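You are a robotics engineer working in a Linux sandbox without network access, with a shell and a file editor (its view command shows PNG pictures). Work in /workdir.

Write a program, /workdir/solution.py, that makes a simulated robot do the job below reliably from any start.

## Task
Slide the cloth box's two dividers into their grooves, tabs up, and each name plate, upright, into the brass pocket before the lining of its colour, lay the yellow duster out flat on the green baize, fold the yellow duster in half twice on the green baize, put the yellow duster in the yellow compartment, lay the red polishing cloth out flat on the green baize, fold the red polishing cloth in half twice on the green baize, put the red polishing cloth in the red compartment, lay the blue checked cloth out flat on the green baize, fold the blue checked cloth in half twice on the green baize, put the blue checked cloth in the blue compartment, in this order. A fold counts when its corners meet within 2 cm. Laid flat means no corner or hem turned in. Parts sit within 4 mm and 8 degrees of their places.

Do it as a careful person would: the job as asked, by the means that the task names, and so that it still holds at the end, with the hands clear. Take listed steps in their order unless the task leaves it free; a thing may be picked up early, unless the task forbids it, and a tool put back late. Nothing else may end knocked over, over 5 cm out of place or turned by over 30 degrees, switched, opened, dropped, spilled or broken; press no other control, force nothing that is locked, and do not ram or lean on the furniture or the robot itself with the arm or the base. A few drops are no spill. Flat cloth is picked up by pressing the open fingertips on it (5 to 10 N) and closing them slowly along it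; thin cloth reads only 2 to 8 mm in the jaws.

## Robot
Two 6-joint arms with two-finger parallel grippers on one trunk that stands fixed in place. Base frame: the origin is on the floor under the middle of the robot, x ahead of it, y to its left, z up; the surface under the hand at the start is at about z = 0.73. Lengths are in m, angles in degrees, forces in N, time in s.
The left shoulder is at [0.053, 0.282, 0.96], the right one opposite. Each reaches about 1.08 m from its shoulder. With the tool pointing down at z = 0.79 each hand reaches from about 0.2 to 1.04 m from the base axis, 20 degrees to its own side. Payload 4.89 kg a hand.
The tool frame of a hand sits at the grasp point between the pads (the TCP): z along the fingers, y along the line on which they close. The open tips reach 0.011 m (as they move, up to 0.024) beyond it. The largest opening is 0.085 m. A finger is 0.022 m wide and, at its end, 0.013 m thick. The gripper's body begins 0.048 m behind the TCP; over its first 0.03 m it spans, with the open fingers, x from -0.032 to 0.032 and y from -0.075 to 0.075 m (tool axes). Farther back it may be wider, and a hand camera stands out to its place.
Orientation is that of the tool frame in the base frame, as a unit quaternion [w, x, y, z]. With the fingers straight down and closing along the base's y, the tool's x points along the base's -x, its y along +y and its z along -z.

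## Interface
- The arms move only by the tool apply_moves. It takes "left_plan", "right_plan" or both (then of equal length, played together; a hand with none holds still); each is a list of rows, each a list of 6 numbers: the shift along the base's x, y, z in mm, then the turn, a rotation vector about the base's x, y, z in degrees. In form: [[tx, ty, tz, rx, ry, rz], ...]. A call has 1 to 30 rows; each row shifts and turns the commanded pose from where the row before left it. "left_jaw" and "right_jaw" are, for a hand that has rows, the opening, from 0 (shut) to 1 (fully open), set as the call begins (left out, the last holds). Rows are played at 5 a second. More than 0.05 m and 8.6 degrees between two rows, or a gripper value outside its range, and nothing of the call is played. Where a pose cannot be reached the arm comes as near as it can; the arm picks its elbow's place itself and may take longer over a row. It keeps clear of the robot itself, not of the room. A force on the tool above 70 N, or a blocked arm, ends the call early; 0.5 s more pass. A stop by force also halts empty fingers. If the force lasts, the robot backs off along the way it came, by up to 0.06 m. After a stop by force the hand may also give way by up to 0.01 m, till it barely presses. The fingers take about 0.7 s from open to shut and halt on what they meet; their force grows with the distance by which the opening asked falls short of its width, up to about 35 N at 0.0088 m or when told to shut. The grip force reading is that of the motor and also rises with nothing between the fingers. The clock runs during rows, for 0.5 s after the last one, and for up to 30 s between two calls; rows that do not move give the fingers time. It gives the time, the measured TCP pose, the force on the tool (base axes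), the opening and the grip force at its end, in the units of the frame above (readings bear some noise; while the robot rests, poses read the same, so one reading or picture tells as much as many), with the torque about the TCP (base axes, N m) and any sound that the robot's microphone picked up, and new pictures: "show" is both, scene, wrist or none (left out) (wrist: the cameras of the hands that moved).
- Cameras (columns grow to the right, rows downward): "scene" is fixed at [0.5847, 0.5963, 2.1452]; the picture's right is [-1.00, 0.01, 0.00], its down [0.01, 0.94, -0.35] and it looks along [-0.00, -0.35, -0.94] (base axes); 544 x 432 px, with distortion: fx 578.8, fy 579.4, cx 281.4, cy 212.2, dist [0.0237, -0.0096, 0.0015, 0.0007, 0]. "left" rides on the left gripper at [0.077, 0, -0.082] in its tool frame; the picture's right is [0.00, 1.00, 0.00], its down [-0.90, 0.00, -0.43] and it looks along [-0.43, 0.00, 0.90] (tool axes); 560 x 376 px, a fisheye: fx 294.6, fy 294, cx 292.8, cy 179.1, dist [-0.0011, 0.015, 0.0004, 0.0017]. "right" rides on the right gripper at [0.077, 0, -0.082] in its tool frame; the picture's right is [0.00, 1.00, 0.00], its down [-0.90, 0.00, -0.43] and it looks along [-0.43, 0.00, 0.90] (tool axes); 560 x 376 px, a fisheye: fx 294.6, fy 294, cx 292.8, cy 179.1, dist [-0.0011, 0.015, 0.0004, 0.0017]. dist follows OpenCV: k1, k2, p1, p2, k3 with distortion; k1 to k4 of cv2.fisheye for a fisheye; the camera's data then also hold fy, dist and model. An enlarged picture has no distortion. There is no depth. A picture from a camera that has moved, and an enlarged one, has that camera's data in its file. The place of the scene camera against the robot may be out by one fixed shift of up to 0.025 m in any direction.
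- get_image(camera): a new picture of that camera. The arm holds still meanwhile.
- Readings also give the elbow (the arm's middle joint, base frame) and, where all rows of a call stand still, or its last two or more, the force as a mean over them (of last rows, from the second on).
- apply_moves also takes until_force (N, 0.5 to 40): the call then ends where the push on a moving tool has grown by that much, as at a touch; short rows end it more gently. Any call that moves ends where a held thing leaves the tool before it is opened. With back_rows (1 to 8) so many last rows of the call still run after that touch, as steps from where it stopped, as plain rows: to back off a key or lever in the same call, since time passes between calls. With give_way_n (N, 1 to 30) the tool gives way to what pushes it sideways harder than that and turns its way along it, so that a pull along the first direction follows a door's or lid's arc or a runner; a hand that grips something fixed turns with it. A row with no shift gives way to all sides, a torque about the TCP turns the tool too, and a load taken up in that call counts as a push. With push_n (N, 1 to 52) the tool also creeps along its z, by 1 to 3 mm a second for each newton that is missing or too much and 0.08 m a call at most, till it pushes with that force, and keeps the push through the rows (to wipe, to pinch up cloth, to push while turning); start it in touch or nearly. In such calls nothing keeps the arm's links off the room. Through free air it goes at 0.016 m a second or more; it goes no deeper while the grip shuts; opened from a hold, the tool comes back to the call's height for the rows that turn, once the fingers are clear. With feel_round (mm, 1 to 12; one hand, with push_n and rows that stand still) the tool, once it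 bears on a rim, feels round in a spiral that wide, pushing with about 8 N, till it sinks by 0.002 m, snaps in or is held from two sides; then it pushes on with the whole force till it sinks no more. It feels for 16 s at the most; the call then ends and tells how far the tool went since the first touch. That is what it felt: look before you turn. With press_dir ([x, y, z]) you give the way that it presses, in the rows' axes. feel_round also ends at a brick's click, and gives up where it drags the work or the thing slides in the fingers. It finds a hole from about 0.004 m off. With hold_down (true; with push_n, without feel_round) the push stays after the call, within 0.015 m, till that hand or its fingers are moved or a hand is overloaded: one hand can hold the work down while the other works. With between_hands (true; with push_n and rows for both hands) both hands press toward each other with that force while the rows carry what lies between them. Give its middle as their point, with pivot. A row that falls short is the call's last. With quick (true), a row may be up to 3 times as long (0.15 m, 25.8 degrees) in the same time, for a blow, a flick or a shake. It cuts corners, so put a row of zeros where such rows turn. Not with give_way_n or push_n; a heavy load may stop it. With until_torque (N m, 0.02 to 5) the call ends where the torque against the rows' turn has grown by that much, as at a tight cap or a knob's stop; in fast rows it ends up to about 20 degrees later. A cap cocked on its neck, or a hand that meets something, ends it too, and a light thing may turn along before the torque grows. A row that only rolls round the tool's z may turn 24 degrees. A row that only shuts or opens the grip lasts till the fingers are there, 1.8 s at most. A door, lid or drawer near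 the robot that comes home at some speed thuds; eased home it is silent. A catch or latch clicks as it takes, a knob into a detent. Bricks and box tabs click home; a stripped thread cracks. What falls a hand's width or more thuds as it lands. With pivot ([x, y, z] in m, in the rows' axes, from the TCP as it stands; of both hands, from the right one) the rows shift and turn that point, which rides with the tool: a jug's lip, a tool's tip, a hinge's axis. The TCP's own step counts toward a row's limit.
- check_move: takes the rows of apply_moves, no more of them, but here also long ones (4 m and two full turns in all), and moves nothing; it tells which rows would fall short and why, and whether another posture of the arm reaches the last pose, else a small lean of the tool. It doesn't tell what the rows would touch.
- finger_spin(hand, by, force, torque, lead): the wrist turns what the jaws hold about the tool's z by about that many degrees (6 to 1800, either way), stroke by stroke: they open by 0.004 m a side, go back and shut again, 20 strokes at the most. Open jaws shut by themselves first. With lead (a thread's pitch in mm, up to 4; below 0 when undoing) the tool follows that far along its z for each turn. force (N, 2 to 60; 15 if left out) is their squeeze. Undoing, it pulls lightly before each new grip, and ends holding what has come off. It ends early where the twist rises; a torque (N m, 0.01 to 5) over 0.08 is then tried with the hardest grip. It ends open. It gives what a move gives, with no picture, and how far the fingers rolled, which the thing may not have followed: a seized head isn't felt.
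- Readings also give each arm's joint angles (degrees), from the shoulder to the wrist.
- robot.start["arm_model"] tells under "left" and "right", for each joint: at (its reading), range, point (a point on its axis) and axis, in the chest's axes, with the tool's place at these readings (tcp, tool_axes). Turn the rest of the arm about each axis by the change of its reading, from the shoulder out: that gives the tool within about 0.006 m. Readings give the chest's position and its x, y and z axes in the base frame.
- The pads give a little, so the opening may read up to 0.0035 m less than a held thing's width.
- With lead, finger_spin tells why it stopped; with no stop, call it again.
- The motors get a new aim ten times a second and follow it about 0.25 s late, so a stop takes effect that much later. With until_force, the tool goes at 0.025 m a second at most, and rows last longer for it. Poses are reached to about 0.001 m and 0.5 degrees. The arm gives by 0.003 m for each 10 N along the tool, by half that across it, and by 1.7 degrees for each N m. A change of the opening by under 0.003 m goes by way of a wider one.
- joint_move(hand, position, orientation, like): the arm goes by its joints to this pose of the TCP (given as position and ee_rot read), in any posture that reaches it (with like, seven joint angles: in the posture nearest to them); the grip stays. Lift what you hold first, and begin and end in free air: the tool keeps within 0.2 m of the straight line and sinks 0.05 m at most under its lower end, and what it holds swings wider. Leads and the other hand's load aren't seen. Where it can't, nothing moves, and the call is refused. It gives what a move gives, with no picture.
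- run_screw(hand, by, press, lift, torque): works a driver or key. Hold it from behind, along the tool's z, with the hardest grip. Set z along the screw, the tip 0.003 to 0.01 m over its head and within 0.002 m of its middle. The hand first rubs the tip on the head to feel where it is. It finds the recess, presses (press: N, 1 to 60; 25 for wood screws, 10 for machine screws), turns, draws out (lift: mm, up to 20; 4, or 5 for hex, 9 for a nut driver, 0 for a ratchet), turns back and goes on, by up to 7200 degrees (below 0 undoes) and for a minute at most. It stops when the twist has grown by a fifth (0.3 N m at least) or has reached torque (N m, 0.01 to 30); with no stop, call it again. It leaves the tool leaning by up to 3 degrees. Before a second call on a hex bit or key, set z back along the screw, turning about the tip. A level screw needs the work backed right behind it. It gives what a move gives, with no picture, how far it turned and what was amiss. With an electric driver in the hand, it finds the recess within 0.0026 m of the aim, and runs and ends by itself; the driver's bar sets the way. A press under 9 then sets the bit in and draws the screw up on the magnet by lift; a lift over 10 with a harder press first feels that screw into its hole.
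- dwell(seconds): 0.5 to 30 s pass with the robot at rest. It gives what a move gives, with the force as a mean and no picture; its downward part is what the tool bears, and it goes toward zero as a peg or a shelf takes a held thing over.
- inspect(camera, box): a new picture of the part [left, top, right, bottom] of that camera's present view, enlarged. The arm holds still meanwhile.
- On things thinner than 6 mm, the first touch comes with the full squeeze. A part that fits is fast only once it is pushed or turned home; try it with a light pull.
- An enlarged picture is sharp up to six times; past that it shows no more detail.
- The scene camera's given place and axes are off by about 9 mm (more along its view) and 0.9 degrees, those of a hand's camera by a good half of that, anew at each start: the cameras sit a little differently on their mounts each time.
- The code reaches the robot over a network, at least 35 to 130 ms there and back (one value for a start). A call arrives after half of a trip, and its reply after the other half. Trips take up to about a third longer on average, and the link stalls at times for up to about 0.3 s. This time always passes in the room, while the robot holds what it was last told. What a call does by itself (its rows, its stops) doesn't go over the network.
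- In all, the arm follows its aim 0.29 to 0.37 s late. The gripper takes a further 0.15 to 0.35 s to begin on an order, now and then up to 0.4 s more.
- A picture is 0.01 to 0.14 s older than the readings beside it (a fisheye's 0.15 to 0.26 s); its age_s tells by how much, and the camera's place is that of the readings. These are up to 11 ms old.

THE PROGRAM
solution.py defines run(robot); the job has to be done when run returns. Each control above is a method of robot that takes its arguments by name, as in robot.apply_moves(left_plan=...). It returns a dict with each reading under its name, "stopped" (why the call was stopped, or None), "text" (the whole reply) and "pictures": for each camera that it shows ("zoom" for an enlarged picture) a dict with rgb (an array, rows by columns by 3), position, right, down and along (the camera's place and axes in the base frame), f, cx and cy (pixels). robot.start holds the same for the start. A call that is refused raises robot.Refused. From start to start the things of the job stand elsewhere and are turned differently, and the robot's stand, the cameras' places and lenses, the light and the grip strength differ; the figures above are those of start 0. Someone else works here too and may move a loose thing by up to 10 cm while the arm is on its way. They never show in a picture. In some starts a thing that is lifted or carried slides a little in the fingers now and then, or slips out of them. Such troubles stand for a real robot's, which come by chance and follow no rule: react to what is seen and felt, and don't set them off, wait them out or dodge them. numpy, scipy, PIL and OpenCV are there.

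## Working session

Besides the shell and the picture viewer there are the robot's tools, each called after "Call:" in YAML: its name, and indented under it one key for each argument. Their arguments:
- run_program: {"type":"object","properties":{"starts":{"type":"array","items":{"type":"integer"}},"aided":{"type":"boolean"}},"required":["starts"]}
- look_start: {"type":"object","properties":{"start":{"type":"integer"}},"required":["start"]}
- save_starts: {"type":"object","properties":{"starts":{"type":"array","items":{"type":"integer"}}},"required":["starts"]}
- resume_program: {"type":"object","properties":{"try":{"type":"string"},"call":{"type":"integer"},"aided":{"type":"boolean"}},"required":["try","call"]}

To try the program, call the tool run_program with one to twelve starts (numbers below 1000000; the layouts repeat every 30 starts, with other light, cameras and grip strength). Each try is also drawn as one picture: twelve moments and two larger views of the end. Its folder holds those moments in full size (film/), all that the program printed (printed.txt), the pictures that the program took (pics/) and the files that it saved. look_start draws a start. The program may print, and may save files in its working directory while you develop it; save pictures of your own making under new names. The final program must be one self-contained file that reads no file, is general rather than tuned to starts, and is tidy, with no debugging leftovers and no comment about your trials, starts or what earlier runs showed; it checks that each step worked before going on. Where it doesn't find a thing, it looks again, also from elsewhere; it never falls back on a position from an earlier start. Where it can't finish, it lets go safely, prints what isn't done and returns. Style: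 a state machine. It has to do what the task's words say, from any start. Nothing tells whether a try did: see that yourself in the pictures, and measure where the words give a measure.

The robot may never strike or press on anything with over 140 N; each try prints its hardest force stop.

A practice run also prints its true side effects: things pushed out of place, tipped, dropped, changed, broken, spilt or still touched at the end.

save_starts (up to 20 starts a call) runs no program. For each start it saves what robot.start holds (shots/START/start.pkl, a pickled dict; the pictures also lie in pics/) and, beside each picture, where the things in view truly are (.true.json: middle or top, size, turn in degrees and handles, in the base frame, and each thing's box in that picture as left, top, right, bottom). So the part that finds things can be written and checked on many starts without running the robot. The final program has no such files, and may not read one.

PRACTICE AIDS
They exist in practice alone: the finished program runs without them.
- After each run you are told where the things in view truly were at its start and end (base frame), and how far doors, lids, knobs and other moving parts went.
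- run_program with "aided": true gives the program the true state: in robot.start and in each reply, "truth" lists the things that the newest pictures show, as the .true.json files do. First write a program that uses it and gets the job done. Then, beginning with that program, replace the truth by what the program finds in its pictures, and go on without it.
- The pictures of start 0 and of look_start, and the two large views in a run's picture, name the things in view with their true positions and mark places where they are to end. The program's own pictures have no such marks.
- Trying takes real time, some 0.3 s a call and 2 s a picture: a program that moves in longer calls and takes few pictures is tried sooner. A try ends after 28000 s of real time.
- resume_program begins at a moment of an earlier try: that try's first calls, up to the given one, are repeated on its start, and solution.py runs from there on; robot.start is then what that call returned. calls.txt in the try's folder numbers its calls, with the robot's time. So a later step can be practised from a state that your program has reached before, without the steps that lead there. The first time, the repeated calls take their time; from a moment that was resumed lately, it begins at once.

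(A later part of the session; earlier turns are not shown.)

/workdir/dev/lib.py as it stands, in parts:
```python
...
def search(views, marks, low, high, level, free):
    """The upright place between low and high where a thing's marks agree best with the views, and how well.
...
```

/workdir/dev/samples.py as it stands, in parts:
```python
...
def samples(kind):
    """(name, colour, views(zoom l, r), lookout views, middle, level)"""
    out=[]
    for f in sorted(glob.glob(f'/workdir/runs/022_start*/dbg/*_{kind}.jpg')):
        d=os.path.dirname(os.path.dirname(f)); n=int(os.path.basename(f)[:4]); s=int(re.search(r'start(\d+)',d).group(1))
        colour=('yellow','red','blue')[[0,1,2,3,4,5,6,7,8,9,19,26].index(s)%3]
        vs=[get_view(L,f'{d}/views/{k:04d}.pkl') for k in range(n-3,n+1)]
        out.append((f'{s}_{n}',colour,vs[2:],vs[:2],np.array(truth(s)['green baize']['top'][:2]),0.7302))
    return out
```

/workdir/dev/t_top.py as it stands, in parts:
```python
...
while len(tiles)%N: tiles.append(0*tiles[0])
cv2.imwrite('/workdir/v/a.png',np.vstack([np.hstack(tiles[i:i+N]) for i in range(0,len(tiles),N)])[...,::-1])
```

Call:
run_program:
  starts: [2,4,7,16,19,21,28,27,11,17,3,26]
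  aided: true

```text
start 2: the program ran to its end; ended at 725 s after 533 calls; force stops 0; side effects: duster is still touched; picture: runs/027_start2/film.png
truly, at the start (base frame, m): cloth box middle [0.83, -0.139, 0.755], turned -88.0 degrees; divider middle [0.765, -0.483, 0.768], turned -87.0 degrees; divider middle [0.767, -0.527, 0.768], turned -87.0 degrees; red name plate middle [0.522, -0.473, 0.766], turned -104.0 degrees; yellow name plate middle [0.568, -0.485, 0.766], turned -104.0 degrees; blue name plate middle [0.475, -0.462, 0.766], turned -104.0 degrees; yellow duster middle [0.49, 0.344, 0.746]; green baize top [0.568, -0.06, 0.73], turned -90.0 degrees; yellow compartment top [0.837, -0.139, 0.736], turned -88.0 degrees; red polishing cloth middle [0.8, 0.322, 0.746]; red compartment top [0.83, 0.037, 0.736], turned -88.0 degrees; blue checked cloth middle [0.563, -0.331, 0.746]; blue compartment top [0.845, -0.315, 0.736], turned -88.0 degrees; plate block middle [0.522, -0.473, 0.74], turned -104.0 degrees; slotted block middle [0.766, -0.505, 0.74], turned -87.0 degrees
truly, at the end (base frame, m): cloth box middle [0.833, -0.14, 0.755], turned -88.0 degrees; divider middle [0.838, -0.051, 0.769], turned -88.0 degrees; divider middle [0.843, -0.228, 0.769], turned -88.0 degrees; red name plate middle [0.734, 0.033, 0.769], turned -88.0 degrees; yellow name plate middle [0.738, -0.142, 0.769], turned -88.0 degrees; blue name plate middle [0.743, -0.319, 0.769], turned -88.0 degrees; yellow duster middle [0.529, -0.454, 0.807]; green baize top [0.568, -0.06, 0.73], turned -90.0 degrees; yellow compartment top [0.84, -0.14, 0.736], turned -88.0 degrees; red polishing cloth middle [0.8, 0.322, 0.746]; red compartment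 top [0.835, 0.036, 0.736], turned -88.0 degrees; blue checked cloth middle [0.851, -0.314, 0.741]; blue compartment top [0.845, -0.316, 0.736], turned -88.0 degrees; plate block middle [0.521, -0.473, 0.74], turned -104.0 degrees; slotted block middle [0.766, -0.507, 0.74], turned -86.0 degrees
solution.py:1448: RuntimeWarning: invalid value encountered in divide
  tip = p + u * ((q - p) @ across(v)) / (u @ across(v)) if 50 < angle < 130 else self.points[index]
SPREAD: the left hand did not get where it was sent
RECOVER: the left hand did not get where it was sent
RECOVER: the left hand did not get where it was sent
RECOVER: the left hand did not get where it was sent
RECOVER: the left hand did not get where it was sent
RECOVER: the left hand did not get where it was sent
RECOVER: the left hand did not get where it was sent
RECOVER: the left hand did not get where it was sent
RECOVER: the left hand did not get where it was sent
RECOVER: the left hand did not get where it was sent
RECOVER: the left hand did not get where it was sent
RECOVER: the left hand did not get where it was sent
RECOVER: the left hand did not get where it was sent
RECOVER: the left hand did not get where it was sent
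RECOVER: the left hand did not get where it was sent
RECOVER: the left hand did not get where it was sent
RECOVER: the left hand did not get where it was sent
RECOVER: the left hand did not get where it was sent
RECOVER: the left hand did not get where it was sent
RECOVER: the left hand did not get where it was sent
RECOVER: the left hand did not get where it was sent
RECOVER: the left hand did not get where it was sent
RECOVER: the left hand did not get where it was sent
RECOVER: the left hand did not get where it was sent
RECOVER: the left hand did not get where it was sent
RECOVER: the left hand did not get where it was sent
Not done: yellow duster, red polishing cloth

start 4: the program ran to its end; ended at 818 s after 557 calls; force stops 0; side effects: none; picture: runs/027_start4/film.png
truly, at the start (base frame, m): cloth box middle [0.788, 0.026, 0.755], turned -91.0 degrees; divider middle [0.673, -0.308, 0.768], turned -101.0 degrees; divider middle [0.664, -0.351, 0.768], turned -101.0 degrees; red name plate middle [0.452, -0.309, 0.766], turned -79.0 degrees; yellow name plate middle [0.499, -0.3, 0.766], turned -79.0 degrees; blue name plate middle [0.405, -0.318, 0.766], turned -79.0 degrees; yellow duster middle [0.457, 0.5, 0.747]; green baize top [0.517, 0.09, 0.73], turned -90.0 degrees; yellow compartment top [0.794, 0.026, 0.736], turned -91.0 degrees; red polishing cloth middle [0.738, 0.412, 0.746]; red compartment top [0.796, 0.202, 0.736], turned -91.0 degrees; blue checked cloth middle [0.511, -0.19, 0.748]; blue compartment top [0.792, -0.15, 0.736], turned -91.0 degrees; slotted block middle [0.668, -0.33, 0.74], turned -101.0 degrees; plate block middle [0.452, -0.309, 0.74], turned -79.0 degrees
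truly, at the end (base frame, m): cloth box middle [0.79, 0.026, 0.755], turned -91.0 degrees; divider middle [0.795, -0.062, 0.769], turned -91.0 degrees; divider middle [0.799, 0.114, 0.769], turned -91.0 degrees; red name plate middle [0.7, 0.204, 0.769], turned -91.0 degrees; yellow name plate middle [0.694, 0.028, 0.769], turned -91.0 degrees; blue name plate middle [0.69, -0.147, 0.769], turned -91.0 degrees; yellow duster middle [0.798, 0.022, 0.747]; green baize top [0.517, 0.09, 0.73], turned -90.0 degrees; yellow compartment top [0.796, 0.026, 0.736], turned -91.0 degrees; red polishing cloth middle [0.547, 0.065, 0.738]; red compartment top [0.801, 0.202, 0.736], turned -91.0 degrees; blue checked cloth middle [0.791, -0.151, 0.746]; blue compartment top [0.792, -0.15, 0.736], turned -91.0 degrees; slotted block middle [0.668, -0.331, 0.74], turned -101.0 degrees; plate block middle [0.452, -0.309, 0.74], turned -79.0 degrees
truly, parts that move: door lever turns from 0 (shut) to 40 (open) degrees: -0 at the start, -0 to -0 on the way, -0 at the end

start 7: the program ran to its end; ended at 825 s after 552 calls; force stops 1, the hardest at 101 N; side effects: rouge cloth is still touched; picture: runs/027_start7/film.png
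truly, at the start (base frame, m): cloth box middle [0.906, -0.059, 0.755], turned 91.0 degrees; divider middle [0.808, -0.385, 0.768], turned -91.0 degrees; divider middle [0.808, -0.429, 0.768], turned -91.0 degrees; red name plate middle [0.608, -0.37, 0.766], turned -94.0 degrees; yellow name plate middle [0.656, -0.374, 0.766], turned -94.0 degrees; blue name plate middle [0.56, -0.367, 0.766], turned -94.0 degrees; yellow duster middle [0.623, 0.388, 0.745]; green baize top [0.667, 0.04, 0.73], turned -90.0 degrees; yellow compartment top [0.899, -0.059, 0.736], turned 91.0 degrees; red polishing cloth middle [0.91, 0.385, 0.747]; red compartment top [0.904, -0.235, 0.736], turned 91.0 degrees; blue checked cloth middle [0.654, -0.219, 0.747]; blue compartment top [0.895, 0.117, 0.736], turned 91.0 degrees; plate block middle [0.608, -0.37, 0.74], turned -94.0 degrees; slotted block middle [0.808, -0.407, 0.74], turned -91.0 degrees
truly, at the end (base frame, m): cloth box middle [0.937, -0.062, 0.755], turned 89.0 degrees; divider middle [0.932, 0.026, 0.769], turned -91.0 degrees; divider middle [0.929, -0.151, 0.769], turned -91.0 degrees; red name plate middle [1.029, -0.24, 0.769], turned -91.0 degrees; yellow name plate middle [1.032, -0.064, 0.769], turned -91.0 degrees; blue name plate middle [1.035, 0.112, 0.769], turned -91.0 degrees; yellow duster middle [0.934, -0.059, 0.747]; green baize top [0.667, 0.04, 0.73], turned -90.0 degrees; yellow compartment top [0.93, -0.062, 0.736], turned 89.0 degrees; red polishing cloth middle [0.742, 0.034, 0.738]; red compartment top [0.927, -0.238, 0.736], turned 89.0 degrees; blue checked cloth middle [0.652, -0.218, 0.746]; blue compartment top [0.933, 0.114, 0.736], turned 89.0 degrees; slotted block middle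 [0.808, -0.407, 0.74], turned -91.0 degrees; plate block middle [0.608, -0.37, 0.74], turned -94.0 degrees
truly, parts that move: door lever turns from 0 (shut) to 40 (open) degrees: -0 at the start, -0 to -0 on the way, -0 at the end
INSERT: the red name plate did not go in
INSERT: the blue name plate did not go in
STOW: the right hand did not get where it was sent
SPREAD: the red polishing cloth is not on the baize

start 16: the program ran to its end; ended at 805 s after 551 calls; force stops 0; side effects: none; picture: runs/027_start16/film.png
truly, at the start (base frame, m): cloth box middle [0.851, -0.037, 0.755], turned 90.0 degrees; divider middle [0.782, -0.424, 0.768], turned -92.0 degrees; divider middle [0.78, -0.468, 0.768], turned -92.0 degrees; red name plate middle [0.545, -0.385, 0.766], turned -95.0 degrees; yellow name plate middle [0.593, -0.388, 0.766], turned -95.0 degrees; blue name plate middle [0.498, -0.381, 0.766], turned -95.0 degrees; yellow duster middle [0.578, 0.392, 0.748]; green baize top [0.618, -0.01, 0.73], turned -90.0 degrees; yellow compartment top [0.845, -0.037, 0.736], turned 90.0 degrees; red polishing cloth middle [0.847, 0.361, 0.748]; red compartment top [0.844, -0.213, 0.736], turned 90.0 degrees; blue checked cloth middle [0.604, -0.269, 0.747]; blue compartment top [0.845, 0.139, 0.736], turned 90.0 degrees; slotted block middle [0.781, -0.446, 0.74], turned -92.0 degrees; plate block middle [0.545, -0.385, 0.74], turned -95.0 degrees
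truly, at the end (base frame, m): cloth box middle [0.887, -0.034, 0.755], turned 91.0 degrees; divider middle [0.877, 0.054, 0.769], turned -89.0 degrees; divider middle [0.882, -0.122, 0.769], turned -89.0 degrees; red name plate middle [0.986, -0.208, 0.769], turned -89.0 degrees; yellow name plate middle [0.982, -0.032, 0.769], turned -89.0 degrees; blue name plate middle [0.979, 0.145, 0.769], turned -89.0 degrees; yellow duster middle [0.88, -0.025, 0.743]; green baize top [0.618, -0.01, 0.73], turned -90.0 degrees; yellow compartment top [0.88, -0.034, 0.736], turned 91.0 degrees; red polishing cloth middle [0.618, -0.018, 0.732]; red compartment top [0.884, -0.21, 0.736], turned 91.0 degrees; blue checked cloth middle [0.603, -0.268, 0.746]; blue compartment top [0.876, 0.142, 0.736], turned 91.0 degrees; plate block middle [0.545, -0.387, 0.74], turned -94.0 degrees; slotted block middle [0.781, -0.447, 0.74], turned -92.0 degrees
truly, parts that move: door lever turns from 0 (shut) to 40 (open) degrees: -0 at the start, -0 to -0 on the way, -0 at the end
INSERT: the red name plate did not go in

start 19: the program ran to its end; ended at 811 s after 566 calls; force stops 1, the hardest at 70 N; side effects: none; picture: runs/027_start19/film.png
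truly, at the start (base frame, m): cloth box middle [0.93, -0.136, 0.755], turned -89.0 degrees; divider middle [0.881, -0.455, 0.768], turned -97.0 degrees; divider middle [0.875, -0.498, 0.768], turned -97.0 degrees; red name plate middle [0.632, -0.492, 0.766], turned -68.0 degrees; yellow name plate middle [0.677, -0.474, 0.766], turned -68.0 degrees; blue name plate middle [0.588, -0.51, 0.766], turned -68.0 degrees; yellow duster middle [0.639, 0.279, 0.748]; green baize top [0.668, -0.06, 0.73], turned -90.0 degrees; yellow compartment top [0.937, -0.136, 0.736], turned -89.0 degrees; red polishing cloth middle [0.909, 0.285, 0.746]; red compartment top [0.934, 0.04, 0.736], turned -89.0 degrees; blue checked cloth middle [0.696, -0.344, 0.745]; blue compartment top [0.941, -0.312, 0.736], turned -89.0 degrees; plate block middle [0.632, -0.492, 0.74], turned -68.0 degrees; slotted block middle [0.878, -0.476, 0.74], turned -97.0 degrees
truly, at the end (base frame, m): cloth box middle [0.938, -0.137, 0.755], turned -90.0 degrees; divider middle [0.945, -0.225, 0.769], turned -90.0 degrees; divider middle [0.945, -0.049, 0.769], turned -90.0 degrees; red name plate middle [0.843, 0.039, 0.769], turned -90.0 degrees; yellow name plate middle [0.842, -0.138, 0.769], turned -90.0 degrees; blue name plate middle [0.842, -0.314, 0.769], turned -90.0 degrees; yellow duster middle [0.653, -0.048, 0.735]; green baize top [0.668, -0.06, 0.73], turned -90.0 degrees; yellow compartment top [0.944, -0.137, 0.736], turned -90.0 degrees; red polishing cloth middle [0.903, 0.063, 0.758]; red compartment top [0.945, 0.039, 0.736], turned -90.0 degrees; blue checked cloth middle [0.944, -0.31, 0.743]; blue compartment top [0.944, -0.313, 0.736], turned -90.0 degrees; slotted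 block middle [0.878, -0.476, 0.74], turned -97.0 degrees; plate block middle [0.633, -0.492, 0.74], turned -68.0 degrees
truly, parts that move: door lever turns from 0 (shut) to 40 (open) degrees: -0 at the start, -0 to -0 on the way, -0 at the end
solution.py:1448: RuntimeWarning: invalid value encountered in divide
  tip = p + u * ((q - p) @ across(v)) / (u @ across(v)) if 50 < angle < 130 else self.points[index]
SPREAD: the hand cannot come down on that part of the cloth

start 21: the program ran to its end; ended at 807 s after 562 calls; force stops 0; side effects: none; picture: runs/027_start21/film.png
truly, at the start (base frame, m): cloth box middle [0.882, -0.029, 0.755], turned -92.0 degrees; divider middle [0.812, -0.336, 0.768], turned -91.0 degrees; divider middle [0.812, -0.38, 0.768], turned -91.0 degrees; red name plate middle [0.567, -0.383, 0.766], turned -63.0 degrees; yellow name plate middle [0.609, -0.361, 0.766], turned -63.0 degrees; blue name plate middle [0.524, -0.405, 0.766], turned -63.0 degrees; yellow duster middle [0.589, 0.404, 0.744]; green baize top [0.618, 0.04, 0.73], turned -90.0 degrees; yellow compartment top [0.888, -0.029, 0.736], turned -92.0 degrees; red polishing cloth middle [0.862, 0.422, 0.745]; red compartment top [0.893, 0.147, 0.736], turned -92.0 degrees; blue checked cloth middle [0.59, -0.245, 0.749]; blue compartment top [0.884, -0.205, 0.736], turned -92.0 degrees; plate block middle [0.567, -0.383, 0.74], turned -63.0 degrees
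truly, at the end (base frame, m): cloth box middle [0.885, -0.029, 0.755], turned -93.0 degrees; divider middle [0.888, -0.117, 0.769], turned -93.0 degrees; divider middle [0.896, 0.058, 0.769], turned -93.0 degrees; red name plate middle [0.799, 0.151, 0.769], turned -93.0 degrees; yellow name plate middle [0.79, -0.026, 0.769], turned -93.0 degrees; blue name plate middle [0.782, -0.201, 0.769], turned -93.0 degrees; yellow duster middle [0.589, 0.404, 0.744]; green baize top [0.618, 0.04, 0.73], turned -90.0 degrees; yellow compartment top [0.892, -0.03, 0.736], turned -93.0 degrees; red polishing cloth middle [0.912, 0.146, 0.743]; red compartment top [0.9, 0.146, 0.736], turned -93.0 degrees; blue checked cloth middle [0.636, 0.065, 0.735]; blue compartment top [0.884, -0.205, 0.736], turned -93.0 degrees; slotted block middle [0.812, -0.358, 0.74], turned -91.0 degrees; plate block middle [0.565, -0.384, 0.74], turned -63.0 degrees
truly, parts that move: door lever turns from 0 (shut) to 40 (open) degrees: -0 at the start, -0 to -0 on the way, -0 at the end

start 28: the program ran to its end; ended at 808 s after 552 calls; force stops 0; side effects: none; picture: runs/027_start28/film.png
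truly, at the start (base frame, m): cloth box middle [0.76, -0.083, 0.755], turned -84.0 degrees; divider middle [0.736, -0.43, 0.768], turned -91.0 degrees; divider middle [0.735, -0.474, 0.768], turned -91.0 degrees; red name plate middle [0.54, -0.439, 0.766], turned -96.0 degrees; yellow name plate middle [0.588, -0.444, 0.766], turned -96.0 degrees; blue name plate middle [0.492, -0.434, 0.766], turned -96.0 degrees; yellow duster middle [0.484, 0.405, 0.745]; green baize top [0.517, -0.01, 0.73], turned -90.0 degrees; yellow compartment top [0.767, -0.082, 0.736], turned -84.0 degrees; red polishing cloth middle [0.74, 0.354, 0.746]; red compartment top [0.748, 0.093, 0.736], turned -84.0 degrees; blue checked cloth middle [0.504, -0.269, 0.747]; blue compartment top [0.787, -0.257, 0.736], turned -84.0 degrees; plate block middle [0.54, -0.439, 0.74], turned -96.0 degrees; slotted block middle [0.736, -0.452, 0.74], turned -91.0 degrees
truly, at the end (base frame, m): cloth box middle [0.776, -0.079, 0.755], turned -85.0 degrees; divider middle [0.79, -0.166, 0.769], turned -85.0 degrees; divider middle [0.775, 0.009, 0.769], turned -85.0 degrees; red name plate middle [0.668, 0.089, 0.769], turned -85.0 degrees; yellow name plate middle [0.682, -0.087, 0.769], turned -85.0 degrees; blue name plate middle [0.695, -0.263, 0.769], turned -85.0 degrees; yellow duster middle [0.484, 0.405, 0.745]; green baize top [0.517, -0.01, 0.73], turned -90.0 degrees; yellow compartment top [0.783, -0.079, 0.736], turned -85.0 degrees; red polishing cloth middle [0.781, 0.097, 0.743]; red compartment top [0.769, 0.097, 0.736], turned -85.0 degrees; blue checked cloth middle [0.498, -0.012, 0.732]; blue compartment top [0.797, -0.254, 0.736], turned -85.0 degrees; plate block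 middle [0.54, -0.439, 0.74], turned -96.0 degrees; slotted block middle [0.736, -0.452, 0.74], turned -91.0 degrees
truly, parts that move: door lever turns from 0 (shut) to 40 (open) degrees: -0 at the start, -0 to -0 on the way, -0 at the end

start 27: the program ran to its end; ended at 810 s after 574 calls; force stops 0; side effects: none; picture: runs/027_start27/film.png
truly, at the start (base frame, m): cloth box middle [0.883, -0.072, 0.755], turned -88.0 degrees; divider middle [0.838, -0.425, 0.768], turned -83.0 degrees; divider middle [0.843, -0.469, 0.768], turned -83.0 degrees; red name plate middle [0.636, -0.42, 0.766], turned -55.0 degrees; yellow name plate middle [0.675, -0.393, 0.766], turned -55.0 degrees; blue name plate middle [0.597, -0.448, 0.766], turned -55.0 degrees; yellow duster middle [0.552, 0.397, 0.745]; green baize top [0.618, -0.01, 0.73], turned -90.0 degrees; yellow compartment top [0.89, -0.072, 0.736], turned -88.0 degrees; red polishing cloth middle [0.836, 0.317, 0.747]; red compartment top [0.882, 0.104, 0.736], turned -88.0 degrees; blue checked cloth middle [0.634, -0.297, 0.748]; blue compartment top [0.897, -0.248, 0.736], turned -88.0 degrees; plate block middle [0.636, -0.42, 0.74], turned -55.0 degrees; slotted block middle [0.84, -0.447, 0.74], turned -83.0 degrees
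truly, at the end (base frame, m): cloth box middle [0.894, -0.073, 0.755], turned -90.0 degrees; divider middle [0.9, -0.161, 0.769], turned -90.0 degrees; divider middle [0.9, 0.015, 0.769], turned -90.0 degrees; red name plate middle [0.8, 0.104, 0.769], turned -90.0 degrees; yellow name plate middle [0.799, -0.073, 0.769], turned -90.0 degrees; blue name plate middle [0.798, -0.248, 0.769], turned -90.0 degrees; yellow duster middle [0.705, -0.07, 0.738]; green baize top [0.618, -0.01, 0.73], turned -90.0 degrees; yellow compartment top [0.901, -0.073, 0.736], turned -90.0 degrees; red polishing cloth middle [0.836, 0.317, 0.747]; red compartment top [0.901, 0.103, 0.736], turned -90.0 degrees; blue checked cloth middle [0.634, -0.297, 0.747]; blue compartment top [0.901, -0.249, 0.736], turned -90.0 degrees; plate block middle [0.636, -0.421, 0.74], turned -54.0 degrees

start 11: the program ran to its end; ended at 818 s after 562 calls; force stops 0; side effects: none; picture: runs/027_start11/film.png
truly, at the start (base frame, m): cloth box middle [0.727, -0.144, 0.755], turned -89.0 degrees; divider middle [0.623, -0.469, 0.768], turned -87.0 degrees; divider middle [0.626, -0.513, 0.768], turned -87.0 degrees; red name plate middle [0.403, -0.461, 0.766], turned -73.0 degrees; yellow name plate middle [0.449, -0.447, 0.766], turned -73.0 degrees; blue name plate middle [0.357, -0.474, 0.766], turned -73.0 degrees; yellow duster middle [0.433, 0.346, 0.744]; green baize top [0.467, -0.06, 0.73], turned -90.0 degrees; yellow compartment top [0.734, -0.144, 0.736], turned -89.0 degrees; red polishing cloth middle [0.692, 0.239, 0.745]; red compartment top [0.73, 0.032, 0.736], turned -89.0 degrees; blue checked cloth middle [0.454, -0.337, 0.747]; blue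 compartment top [0.737, -0.32, 0.736], turned -89.0 degrees; slotted block middle [0.625, -0.491, 0.74], turned -87.0 degrees; plate block middle [0.403, -0.461, 0.74], turned -73.0 degrees
truly, at the end (base frame, m): cloth box middle [0.745, -0.145, 0.755], turned -89.0 degrees; divider middle [0.752, -0.233, 0.769], turned -89.0 degrees; divider middle [0.751, -0.056, 0.769], turned -89.0 degrees; red name plate middle [0.649, 0.03, 0.769], turned -89.0 degrees; yellow name plate middle [0.651, -0.146, 0.769], turned -89.0 degrees; blue name plate middle [0.652, -0.322, 0.769], turned -89.0 degrees; yellow duster middle [0.538, -0.058, 0.735]; green baize top [0.467, -0.06, 0.73], turned -90.0 degrees; yellow compartment top [0.752, -0.145, 0.736], turned -89.0 degrees; red polishing cloth middle [0.692, 0.239, 0.745]; red compartment top [0.75, 0.031, 0.736], turned -89.0 degrees; blue checked cloth middle [0.759, -0.33, 0.744]; blue compartment top [0.754, -0.321, 0.736], turned -89.0 degrees; plate block middle [0.402, -0.46, 0.74], turned -73.0 degrees
truly, parts that move: door lever turns from 0 (shut) to 40 (open) degrees: -0 at the start, -0 to -0 on the way, -0 at the end

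start 17: the program ran to its end; ended at 812 s after 538 calls; force stops 0; side effects: none; picture: runs/027_start17/film.png
truly, at the start (base frame, m): cloth box middle [0.893, -0.195, 0.755], turned -90.0 degrees; divider middle [0.764, -0.514, 0.768], turned -90.0 degrees; divider middle [0.764, -0.558, 0.768], turned -90.0 degrees; red name plate middle [0.567, -0.511, 0.766], turned -97.0 degrees; yellow name plate middle [0.615, -0.516, 0.766], turned -97.0 degrees; blue name plate middle [0.52, -0.505, 0.766], turned -97.0 degrees; yellow duster middle [0.563, 0.276, 0.746]; green baize top [0.618, -0.11, 0.73], turned -90.0 degrees; yellow compartment top [0.899, -0.195, 0.736], turned -90.0 degrees; red polishing cloth middle [0.852, 0.211, 0.747]; red compartment top [0.899, -0.019, 0.736], turned -90.0 degrees; blue checked cloth middle [0.612, -0.402, 0.745]; blue compartment top [0.899, -0.371, 0.736], turned -90.0 degrees; plate block middle [0.567, -0.511, 0.74], turned -97.0 degrees; slotted block middle [0.764, -0.536, 0.74], turned -90.0 degrees
truly, at the end (base frame, m): cloth box middle [0.894, -0.196, 0.755], turned -90.0 degrees; divider middle [0.9, -0.284, 0.769], turned -90.0 degrees; divider middle [0.9, -0.108, 0.769], turned -90.0 degrees; red name plate middle [0.798, -0.02, 0.769], turned -90.0 degrees; yellow name plate middle [0.8, -0.196, 0.769], turned -90.0 degrees; blue name plate middle [0.798, -0.372, 0.769], turned -90.0 degrees; yellow duster middle [0.563, 0.276, 0.746]; green baize top [0.618, -0.11, 0.73], turned -90.0 degrees; yellow compartment top [0.9, -0.196, 0.736], turned -90.0 degrees; red polishing cloth middle [0.862, -0.003, 0.76]; red compartment top [0.901, -0.02, 0.736], turned -90.0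 degrees; blue checked cloth middle [0.619, -0.113, 0.732]; blue compartment top [0.9, -0.372, 0.736], turned -90.0 degrees; slotted block middle [0.764, -0.537, 0.74], turned -91.0 degrees; plate block middle [0.565, -0.511, 0.74], turned -97.0 degrees
truly, parts that move: door lever turns from 0 (shut) to 40 (open) degrees: -0 at the start, -0 to -0 on the way, -0 at the end
INSERT: the yellow name plate did not go in
INSERT: the blue name plate did not go in

start 3: the program ran to its end; ended at 806 s after 549 calls; force stops 2, the hardest at 70 N; side effects: none; picture: runs/027_start3/film.png
truly, at the start (base frame, m): cloth box middle [0.737, 0.276, 0.755], turned -90.0 degrees; divider middle [0.615, -0.05, 0.768], turned -96.0 degrees; divider middle [0.611, -0.094, 0.768], turned -96.0 degrees; red name plate middle [0.41, -0.113, 0.766], turned -92.0 degrees; yellow name plate middle [0.458, -0.114, 0.766], turned -92.0 degrees; blue name plate middle [0.362, -0.111, 0.766], turned -92.0 degrees; yellow duster middle [0.438, 0.699, 0.744]; green baize top [0.467, 0.34, 0.73], turned -90.0 degrees; yellow compartment top [0.744, 0.276, 0.736], turned -90.0 degrees; red polishing cloth middle [0.695, 0.666, 0.749]; red compartment top [0.745, 0.452, 0.736], turned -90.0 degrees; blue checked cloth middle [0.478, 0.039, 0.749]; blue compartment top [0.744, 0.1, 0.736], turned -90.0 degrees; slotted block middle [0.613, -0.072, 0.74], turned -96.0 degrees; plate block middle [0.41, -0.113, 0.74], turned -92.0 degrees
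truly, at the end (base frame, m): cloth box middle [0.741, 0.275, 0.755], turned -90.0 degrees; divider middle [0.615, -0.05, 0.768], turned -96.0 degrees; divider middle [0.611, -0.094, 0.768], turned -96.0 degrees; red name plate middle [0.41, -0.113, 0.766], turned -92.0 degrees; yellow name plate middle [0.458, -0.114, 0.766], turned -92.0 degrees; blue name plate middle [0.362, -0.111, 0.766], turned -92.0 degrees; yellow duster middle [0.438, 0.699, 0.744]; green baize top [0.467, 0.34, 0.73], turned -90.0 degrees; yellow compartment top [0.748, 0.275, 0.736], turned -90.0 degrees; red polishing cloth middle [0.741, 0.45, 0.745]; red compartment top [0.746, 0.451, 0.736], turned -90.0 degrees; blue checked cloth middle [0.759, 0.094, 0.744]; blue compartment top [0.749, 0.099, 0.736], turned -90.0 degrees; slotted block middle [0.613, -0.072, 0.74], turned -96.0 degrees
truly, parts that move: door lever turns from 0 (shut) to 40 (open) degrees: -0 at the start, -0 to -0 on the way, -0 at the end

start 26: the program ran to its end; ended at 828 s after 583 calls; force stops 0; side effects: none; picture: runs/027_start26/film.png
truly, at the start (base frame, m): cloth box middle [0.828, -0.334, 0.755], turned -93.0 degrees; divider middle [0.751, -0.679, 0.768], turned -93.0 degrees; divider middle [0.748, -0.723, 0.768], turned -93.0 degrees; red name plate middle [0.523, -0.661, 0.766], turned -62.0 degrees; yellow name plate middle [0.566, -0.639, 0.766], turned -62.0 degrees; blue name plate middle [0.481, -0.683, 0.766], turned -62.0 degrees; yellow duster middle [0.501, 0.082, 0.745]; green baize top [0.568, -0.26, 0.73], turned -90.0 degrees; yellow compartment top [0.835, -0.334, 0.736], turned -93.0 degrees; red polishing cloth middle [0.797, 0.087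, 0.744]; red compartment top [0.844, -0.159, 0.736], turned -93.0 degrees; blue checked cloth middle [0.578, -0.532, 0.748]; blue compartment top [0.826, -0.51, 0.736], turned -93.0 degrees; plate block middle [0.523, -0.661, 0.74], turned -62.0 degrees; slotted block middle [0.75, -0.701, 0.74], turned -93.0 degrees
truly, at the end (base frame, m): cloth box middle [0.828, -0.334, 0.755], turned -93.0 degrees; divider middle [0.751, -0.679, 0.768], turned -93.0 degrees; divider middle [0.748, -0.723, 0.768], turned -93.0 degrees; red name plate middle [0.523, -0.661, 0.766], turned -62.0 degrees; yellow name plate middle [0.566, -0.639, 0.766], turned -62.0 degrees; blue name plate middle [0.481, -0.683, 0.766], turned -62.0 degrees; yellow duster middle [0.501, 0.082, 0.745]; green baize top [0.568, -0.26, 0.73], turned -90.0 degrees; yellow compartment top [0.835, -0.334, 0.736], turned -93.0 degrees; red polishing cloth middle [0.629, -0.336, 0.736]; red compartment top [0.844, -0.159, 0.736], turned -93.0 degrees; blue checked cloth middle [0.578, -0.532, 0.748]; blue compartment top [0.826, -0.51, 0.736], turned -93.0 degrees; plate block middle [0.523, -0.661, 0.74], turned -62.0 degrees
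truly, parts that move: door lever turns from 0 (shut) to 40 (open) degrees: -0 at the start, -0 to -0 on the way, -0 at the end
FETCH: the heap was not caught
SPREAD: the cloth was not caught by both hands
SPREAD: the hand cannot come down on that part of the cloth
SPREAD: the cloth was not caught by both hands
```

```bash
cd /workdir; cat > dev/sumc.py <<'EOF'
import sys,re,glob
run=sys.argv[1]
for d in sorted(glob.glob(f'/workdir/runs/{run}_start*'),key=lambda d:int(d.split('start')[1])):
    out=[]; last=None; lasttr=None
    for l in open(d+'/log.txt'):
        m=re.match(r'\[c(\d+) t(\d+) r(\d+)\] (.*)',l)
        if not m: continue
        c,t,r,s=m.groups()
        if s.startswith('STATE'):
            w=s.split()
            if len(w)>2 and w[2]!=last and w[-1] not in('plate','divider'): last=w[2]; out.append(f'\n   {last.upper()}@{t}')
            if w[1]=='FETCH': out.append('F')
        elif s.startswith('hold '): out.append(s.split()[1][:2])
        elif s.startswith('heap'): out.append('H')
        elif s.startswith('ear'): out.append('E'+s.split()[1])
        elif s.startswith('FLAT'): out.append(f'FLAT@{t}')
        elif s.startswith('GAP'): out.append(f'g{s[3]}={float(s.split()[1])*1000:.0f}')
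        elif s.startswith('grip'): out.append(f'w{float(s.split()[2])*1000:.1f}')
        elif s.startswith('STOWED'): out.append(f'STOWED@{t}')
        elif s.startswith('TROUBLE'):
            if s!=lasttr or 'RECOVER' not in s: out.append(f'!c{c}:'+s[8:].replace('the ','')[:42]+'!')
            lasttr=s
        elif s.startswith(('BUG','SKIP')): out.append(s[:30])
    print(d.split('start')[1],f'(t{t} r{r})',' '.join(out))
EOF
python3 dev/sumc.py 027
```

```text
2 (t725 r1583) 
   BLUE@203 F sp sp he he FLAT@408 g1=10 g1=8 w4.4 g2=9 w2.4 w2.4 STOWED@514 
   YELLOW@514 F le sp le he he !c422:SPREAD left hand did not get where it was ! !c425:RECOVER left hand did not get where it was!
3 (t805 r2196) 
   RED@14 F sp le he he FLAT@198 g1=10 g1=7 w3.6 g2=24 g2=11 w4.1 w3.5 STOWED@325 
   BLUE@325 F sp sp le sp sp sp le si si he FLAT@687 g1=7 w3.1 g2=12 g2=10 w3.9 w3.8 STOWED@805
4 (t818 r1883) 
   BLUE@215 F sp he he FLAT@334 g1=10 g1=4 w2.8 g2=6 w3.0 w2.9 STOWED@449 
   YELLOW@449 F sp le he he FLAT@596 g1=13 g1=6 w7.1 g2=11 g2=10 w4.0 w4.0 STOWED@718 
   RED@718 F sp le le
7 (t825 r1696) !c121:INSERT red name plate did not go in! !c168:INSERT blue name plate did not go in! 
   YELLOW@291 F sp he he FLAT@413 g1=7 w4.2 g2=10 g2=10 w4.1 w4.1 STOWED@525 
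   RED@525 F le he FLAT@637 g1=12 g1=7 w4.1 g2=9 g2=8 w7.2 w3.9 !c480:STOW right hand did not get where it was s! !c485:SPREAD red polishing cloth is not on baize! F sp
11 (t817 r1860) 
   BLUE@247 F le he FLAT@382 g1=5 w8.0 g2=28 le he sp le si FLAT@590 g1=8 w3.2 g2=12 g2=9 w2.6 w2.6 STOWED@703 
   YELLOW@703 F le he FLAT@786 g1=6
16 (t805 r1654) !c124:INSERT red name plate did not go in! 
   YELLOW@269 F le he FLAT@357 g1=7 w7.2 g2=4 w5.0 w3.2 STOWED@458 
   RED@458 F le sp le sp le he FLAT@663 g1=14 g1=16 g1=18 g1=28 he he
17 (t812 r1809) !c111:INSERT yellow name plate did not go in! !c179:INSERT blue name plate did not go in! 
   RED@305 F le he he he FLAT@452 g1=6 w3.3 g2=9 w9.6 w9.2 STOWED@548 
   BLUE@548 F sp le le he si he he he
19 (t811 r1955) 
   RED@202 F le he he FLAT@346 g1=7 w4.7 g2=9 w9.5 w9.5 STOWED@445 
   BLUE@445 F le sp sp he !c371:SPREAD hand cannot come down on that part ! he FLAT@634 g1=5 w4.4 g2=14 g2=12 w3.9 w2.7 STOWED@735 
   YELLOW@735 F le le
21 (t807 r1931) 
   RED@204 F le he he he FLAT@347 g1=16 g1=6 w2.8 g2=10 g2=7 w3.7 w3.7 STOWED@465 
   BLUE@465 F sp le he FLAT@576 g1=11 g1=4 w2.3 g2=54 le sp si sp sp le
26 (t826 r2146) 
   RED@14 F !c23:FETCH heap was not caught! F sp le !c62:SPREAD cloth was not caught by both hands! sp le sp le si FLAT@247 g1=10 g1=4 w4.6 g2=62 le le sp sp le he he !c313:SPREAD hand cannot come down on that part ! FLAT@520 g1=11 g1=10 w9.6 g2=55 le sp !c392:SPREAD cloth was not caught by both hands! sp le he FLAT@740 g1=4 w3.6 g2=20 g2=16 g2=15
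27 (t808 r1701) 
   YELLOW@254 F sp he he he FLAT@423 g1=15 g1=15 g1=11 w2.7 g2=31 g2=21 g2=21 g2=21 le sp sp le he he FLAT@735 g1=12 g1=8 w8.0 g2=36
28 (t808 r1877) 
   RED@202 F le sp sp sp le he he he he he FLAT@557 g1=4 w5.7 g2=14 g2=6 w4.1 w3.2 STOWED@661 
   BLUE@661 F sp he he he
```

```bash
cd /workdir; cat > dev/mont.py <<'EOF'
import sys,cv2,numpy as np,re
"""mont.py cols w h files : each picture fitted into a w x h tile, with start and call"""
cols,w,h=map(int,sys.argv[1:4]); T=[]
key=lambda f:(int(re.search(r'start(\d+)',f).group(1)),f)
for f in sorted(sys.argv[4:],key=key):
    im=cv2.imread(f); s=min(w/im.shape[1],h/im.shape[0]); im=cv2.resize(im,None,fx=s,fy=s,interpolation=cv2.INTER_AREA); t=np.zeros((h,w,3),np.uint8); im=im[:h,:w]; t[:im.shape[0],:im.shape[1]]=im
    n=f"{key(f)[0]}:{f.split('/')[-1].split('_')[0].lstrip('0')}"
    cv2.putText(t,n,(2,12),0,0.42,(0,0,0),3); cv2.putText(t,n,(2,12),0,0.42,(255,255,255),1); T.append(t)
while len(T)%cols: T.append(0*T[0])
cv2.imwrite('/workdir/v/a.png',np.vstack([np.hstack(T[i:i+cols]) for i in range(0,len(T),cols)]))
EOF
python3 dev/mont.py 5 300 300 runs/027_start*/dbg/*_stowed.jpg
```

```text
(no output)
```

View /workdir/v/a.png

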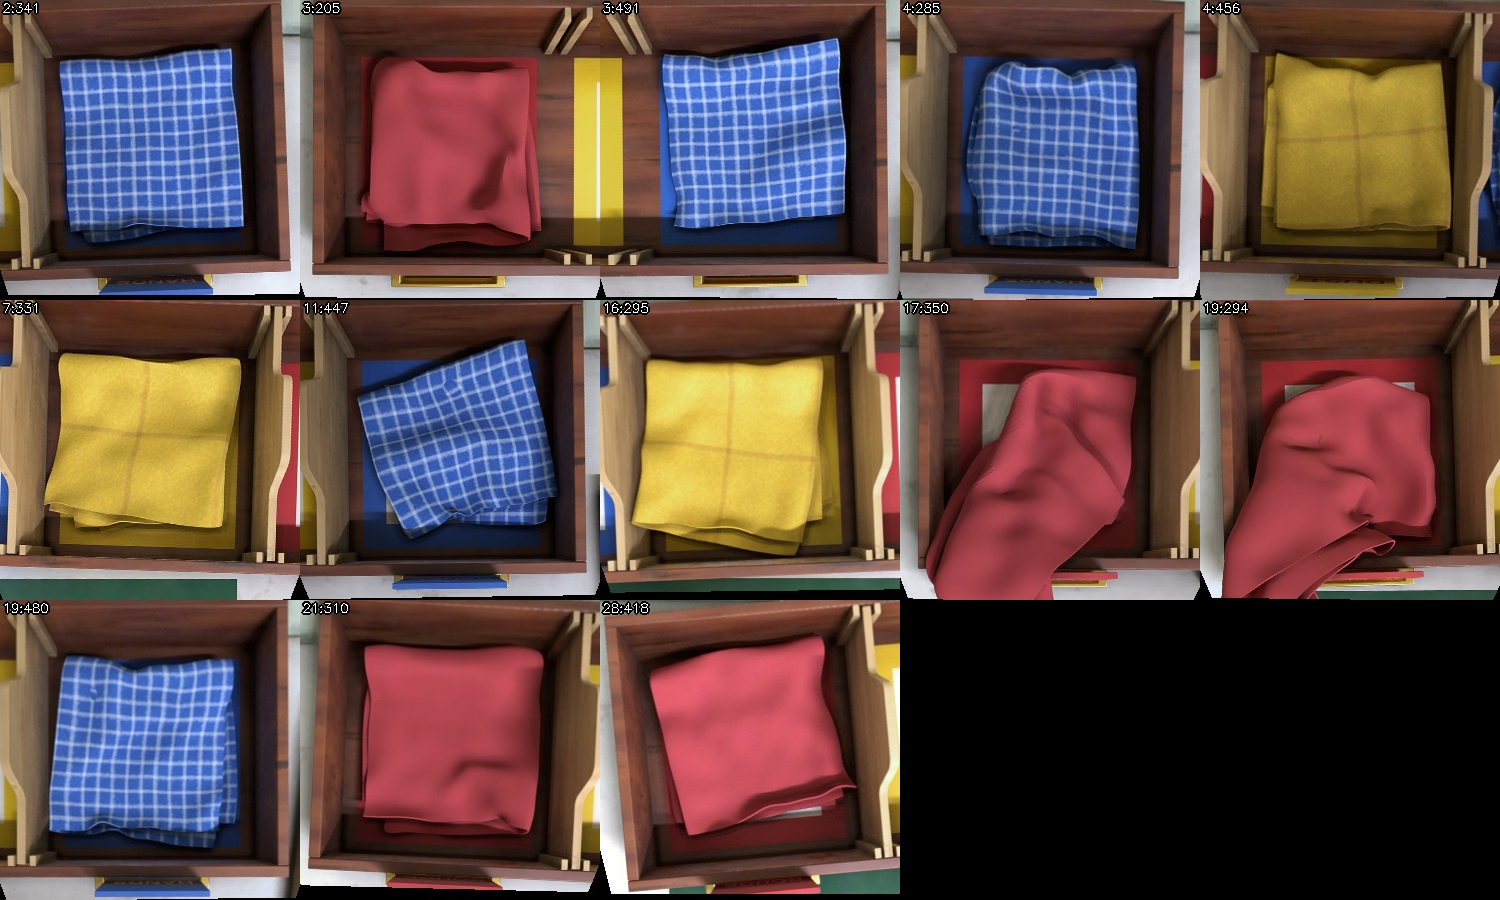

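```bash
cd /workdir; python3 dev/mont.py 9 172 172 runs/027_start*/dbg/*_packet.jpg; grep -h -B12 -A8 "grip three" runs/027_start19/log.txt | cut -c1-175 | head -22
```

```text
[c276 t410 r781]   look right
[c276 t410 r781] GAP2 0.0088 [-0.0015  0.0054 -0.0069  0.0049  0.001   0.001 ] 0.005933948694459751 [0.1358 0.1424]
[c276 t410 r781] STATE STOW red polishing cloth
[c276 t410 r781] carry left 90 34.560797361779706 (array([-29.6225,  -8.9745,   0.    ]), -86.69813560497576)
[c277 t414 r783]   mv  R6 [ 0.5836 -0.4993  0.9837] F[-0.6, 0.4, -0.1] T[-0.05, 0.0, 0.01] w85.0 errr[-4.   0.7  3.6] {'quick': True} 
[c278 t416 r784]   mv  L7 [ 0.7457 -0.0791  0.8513] F[0.6, 0.0, -0.1] T[-0.01, 0.0, -0.01] w44.4 errl[ 1.2 -4.7 -2.5] {'quick': True} 
[c279 t417 r786]   mv  L4 [ 0.7437 -0.0741  0.756 ] F[-0.1, -0.5, -0.7] T[0.03, 0.02, -0.02] w44.4 errl[-0.8  0.3  1.2]  
[c280 t418 r789]   mv  L2 [ 0.7437 -0.0742  0.7537] F[-1.29, 0.67, 4.41] T[-0.04, 0.07, 0.01] w44.7 {'push_n': 7} 
[c281 t420 r794]   mv  L2 [ 0.7444 -0.08    0.755 ] F[-0.8, 0.0, 8.5] T[-0.14, 0.01, -0.01] w33.5 {'push_n': 7} 
[c282 t422 r798]   mv  L2 [ 0.7444 -0.086   0.7563] F[-1.5, -0.7, 7.6] T[-0.16, 0.04, -0.02] w22.1 {'push_n': 7} 
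[c283 t423 r804]   mv  L2 [ 0.7447 -0.0905  0.7569] F[-0.3, 1.5, 7.9] T[-0.01, 0.0, 0.03] w12.3 {'push_n': 7} 
[c284 t425 r812]   mv  L2 [ 0.7446 -0.0953  0.7568] F[-0.6, 3.5, 7.0] T[0.0, 0.02, 0.03] w9.5 {'push_n': 7} 
[c284 t425 r812] grip three 0.0095
[c285 t428 r821]   mv  L10 [ 0.7385 -0.1776  0.9735] F[0.6, -1.1, -0.3] T[0.0, 0.0, 0.01] w9.5 errl[-2.1  0.  -2.4]  
[c285 t428 r821] grip four 0.0095
[c286 t431 r834]   mv  L14 [0.8619 0.0376 0.9763] F[-0.23, 0.53, -0.51] T[0.02, 0.01, 0.0] w9.5 errl[ 2.8 -1.9 -1. ]  
[c287 t434 r842]   mv  L8 [0.8944 0.0412 0.8558] F[-0.7, 0.5, 0.6] T[-0.02, 0.0, 0.03] w9.5 errl[-1.7  1.   0.5]  
[c288 t439 r856]   mv  L12 [0.9658 0.0541 0.7751] F[-0.4, 0.1, 0.2] T[0.01, -0.01, -0.01] w9.5 errl[-1.   0.4 -0.1] {'until_force': 10} 
[c289 t440 r860]   mv  L1 [0.9658 0.0541 0.7751] F[-0.13, -0.2, 0.0] T[-0.01, -0.05, -0.01] w18.5  
[c290 t441 r864]   mv  L3 [0.9783 0.0547 0.7988] F[0.1, 0.2, -0.4] T[-0.03, 0.01, 0.0] w18.5  
[c291 t442 r864]   mv  L2 [0.9792 0.0539 0.8789] F[0.0, 0.4, -0.2] T[-0.04, -0.02, 0.04] w18.5  
--
```

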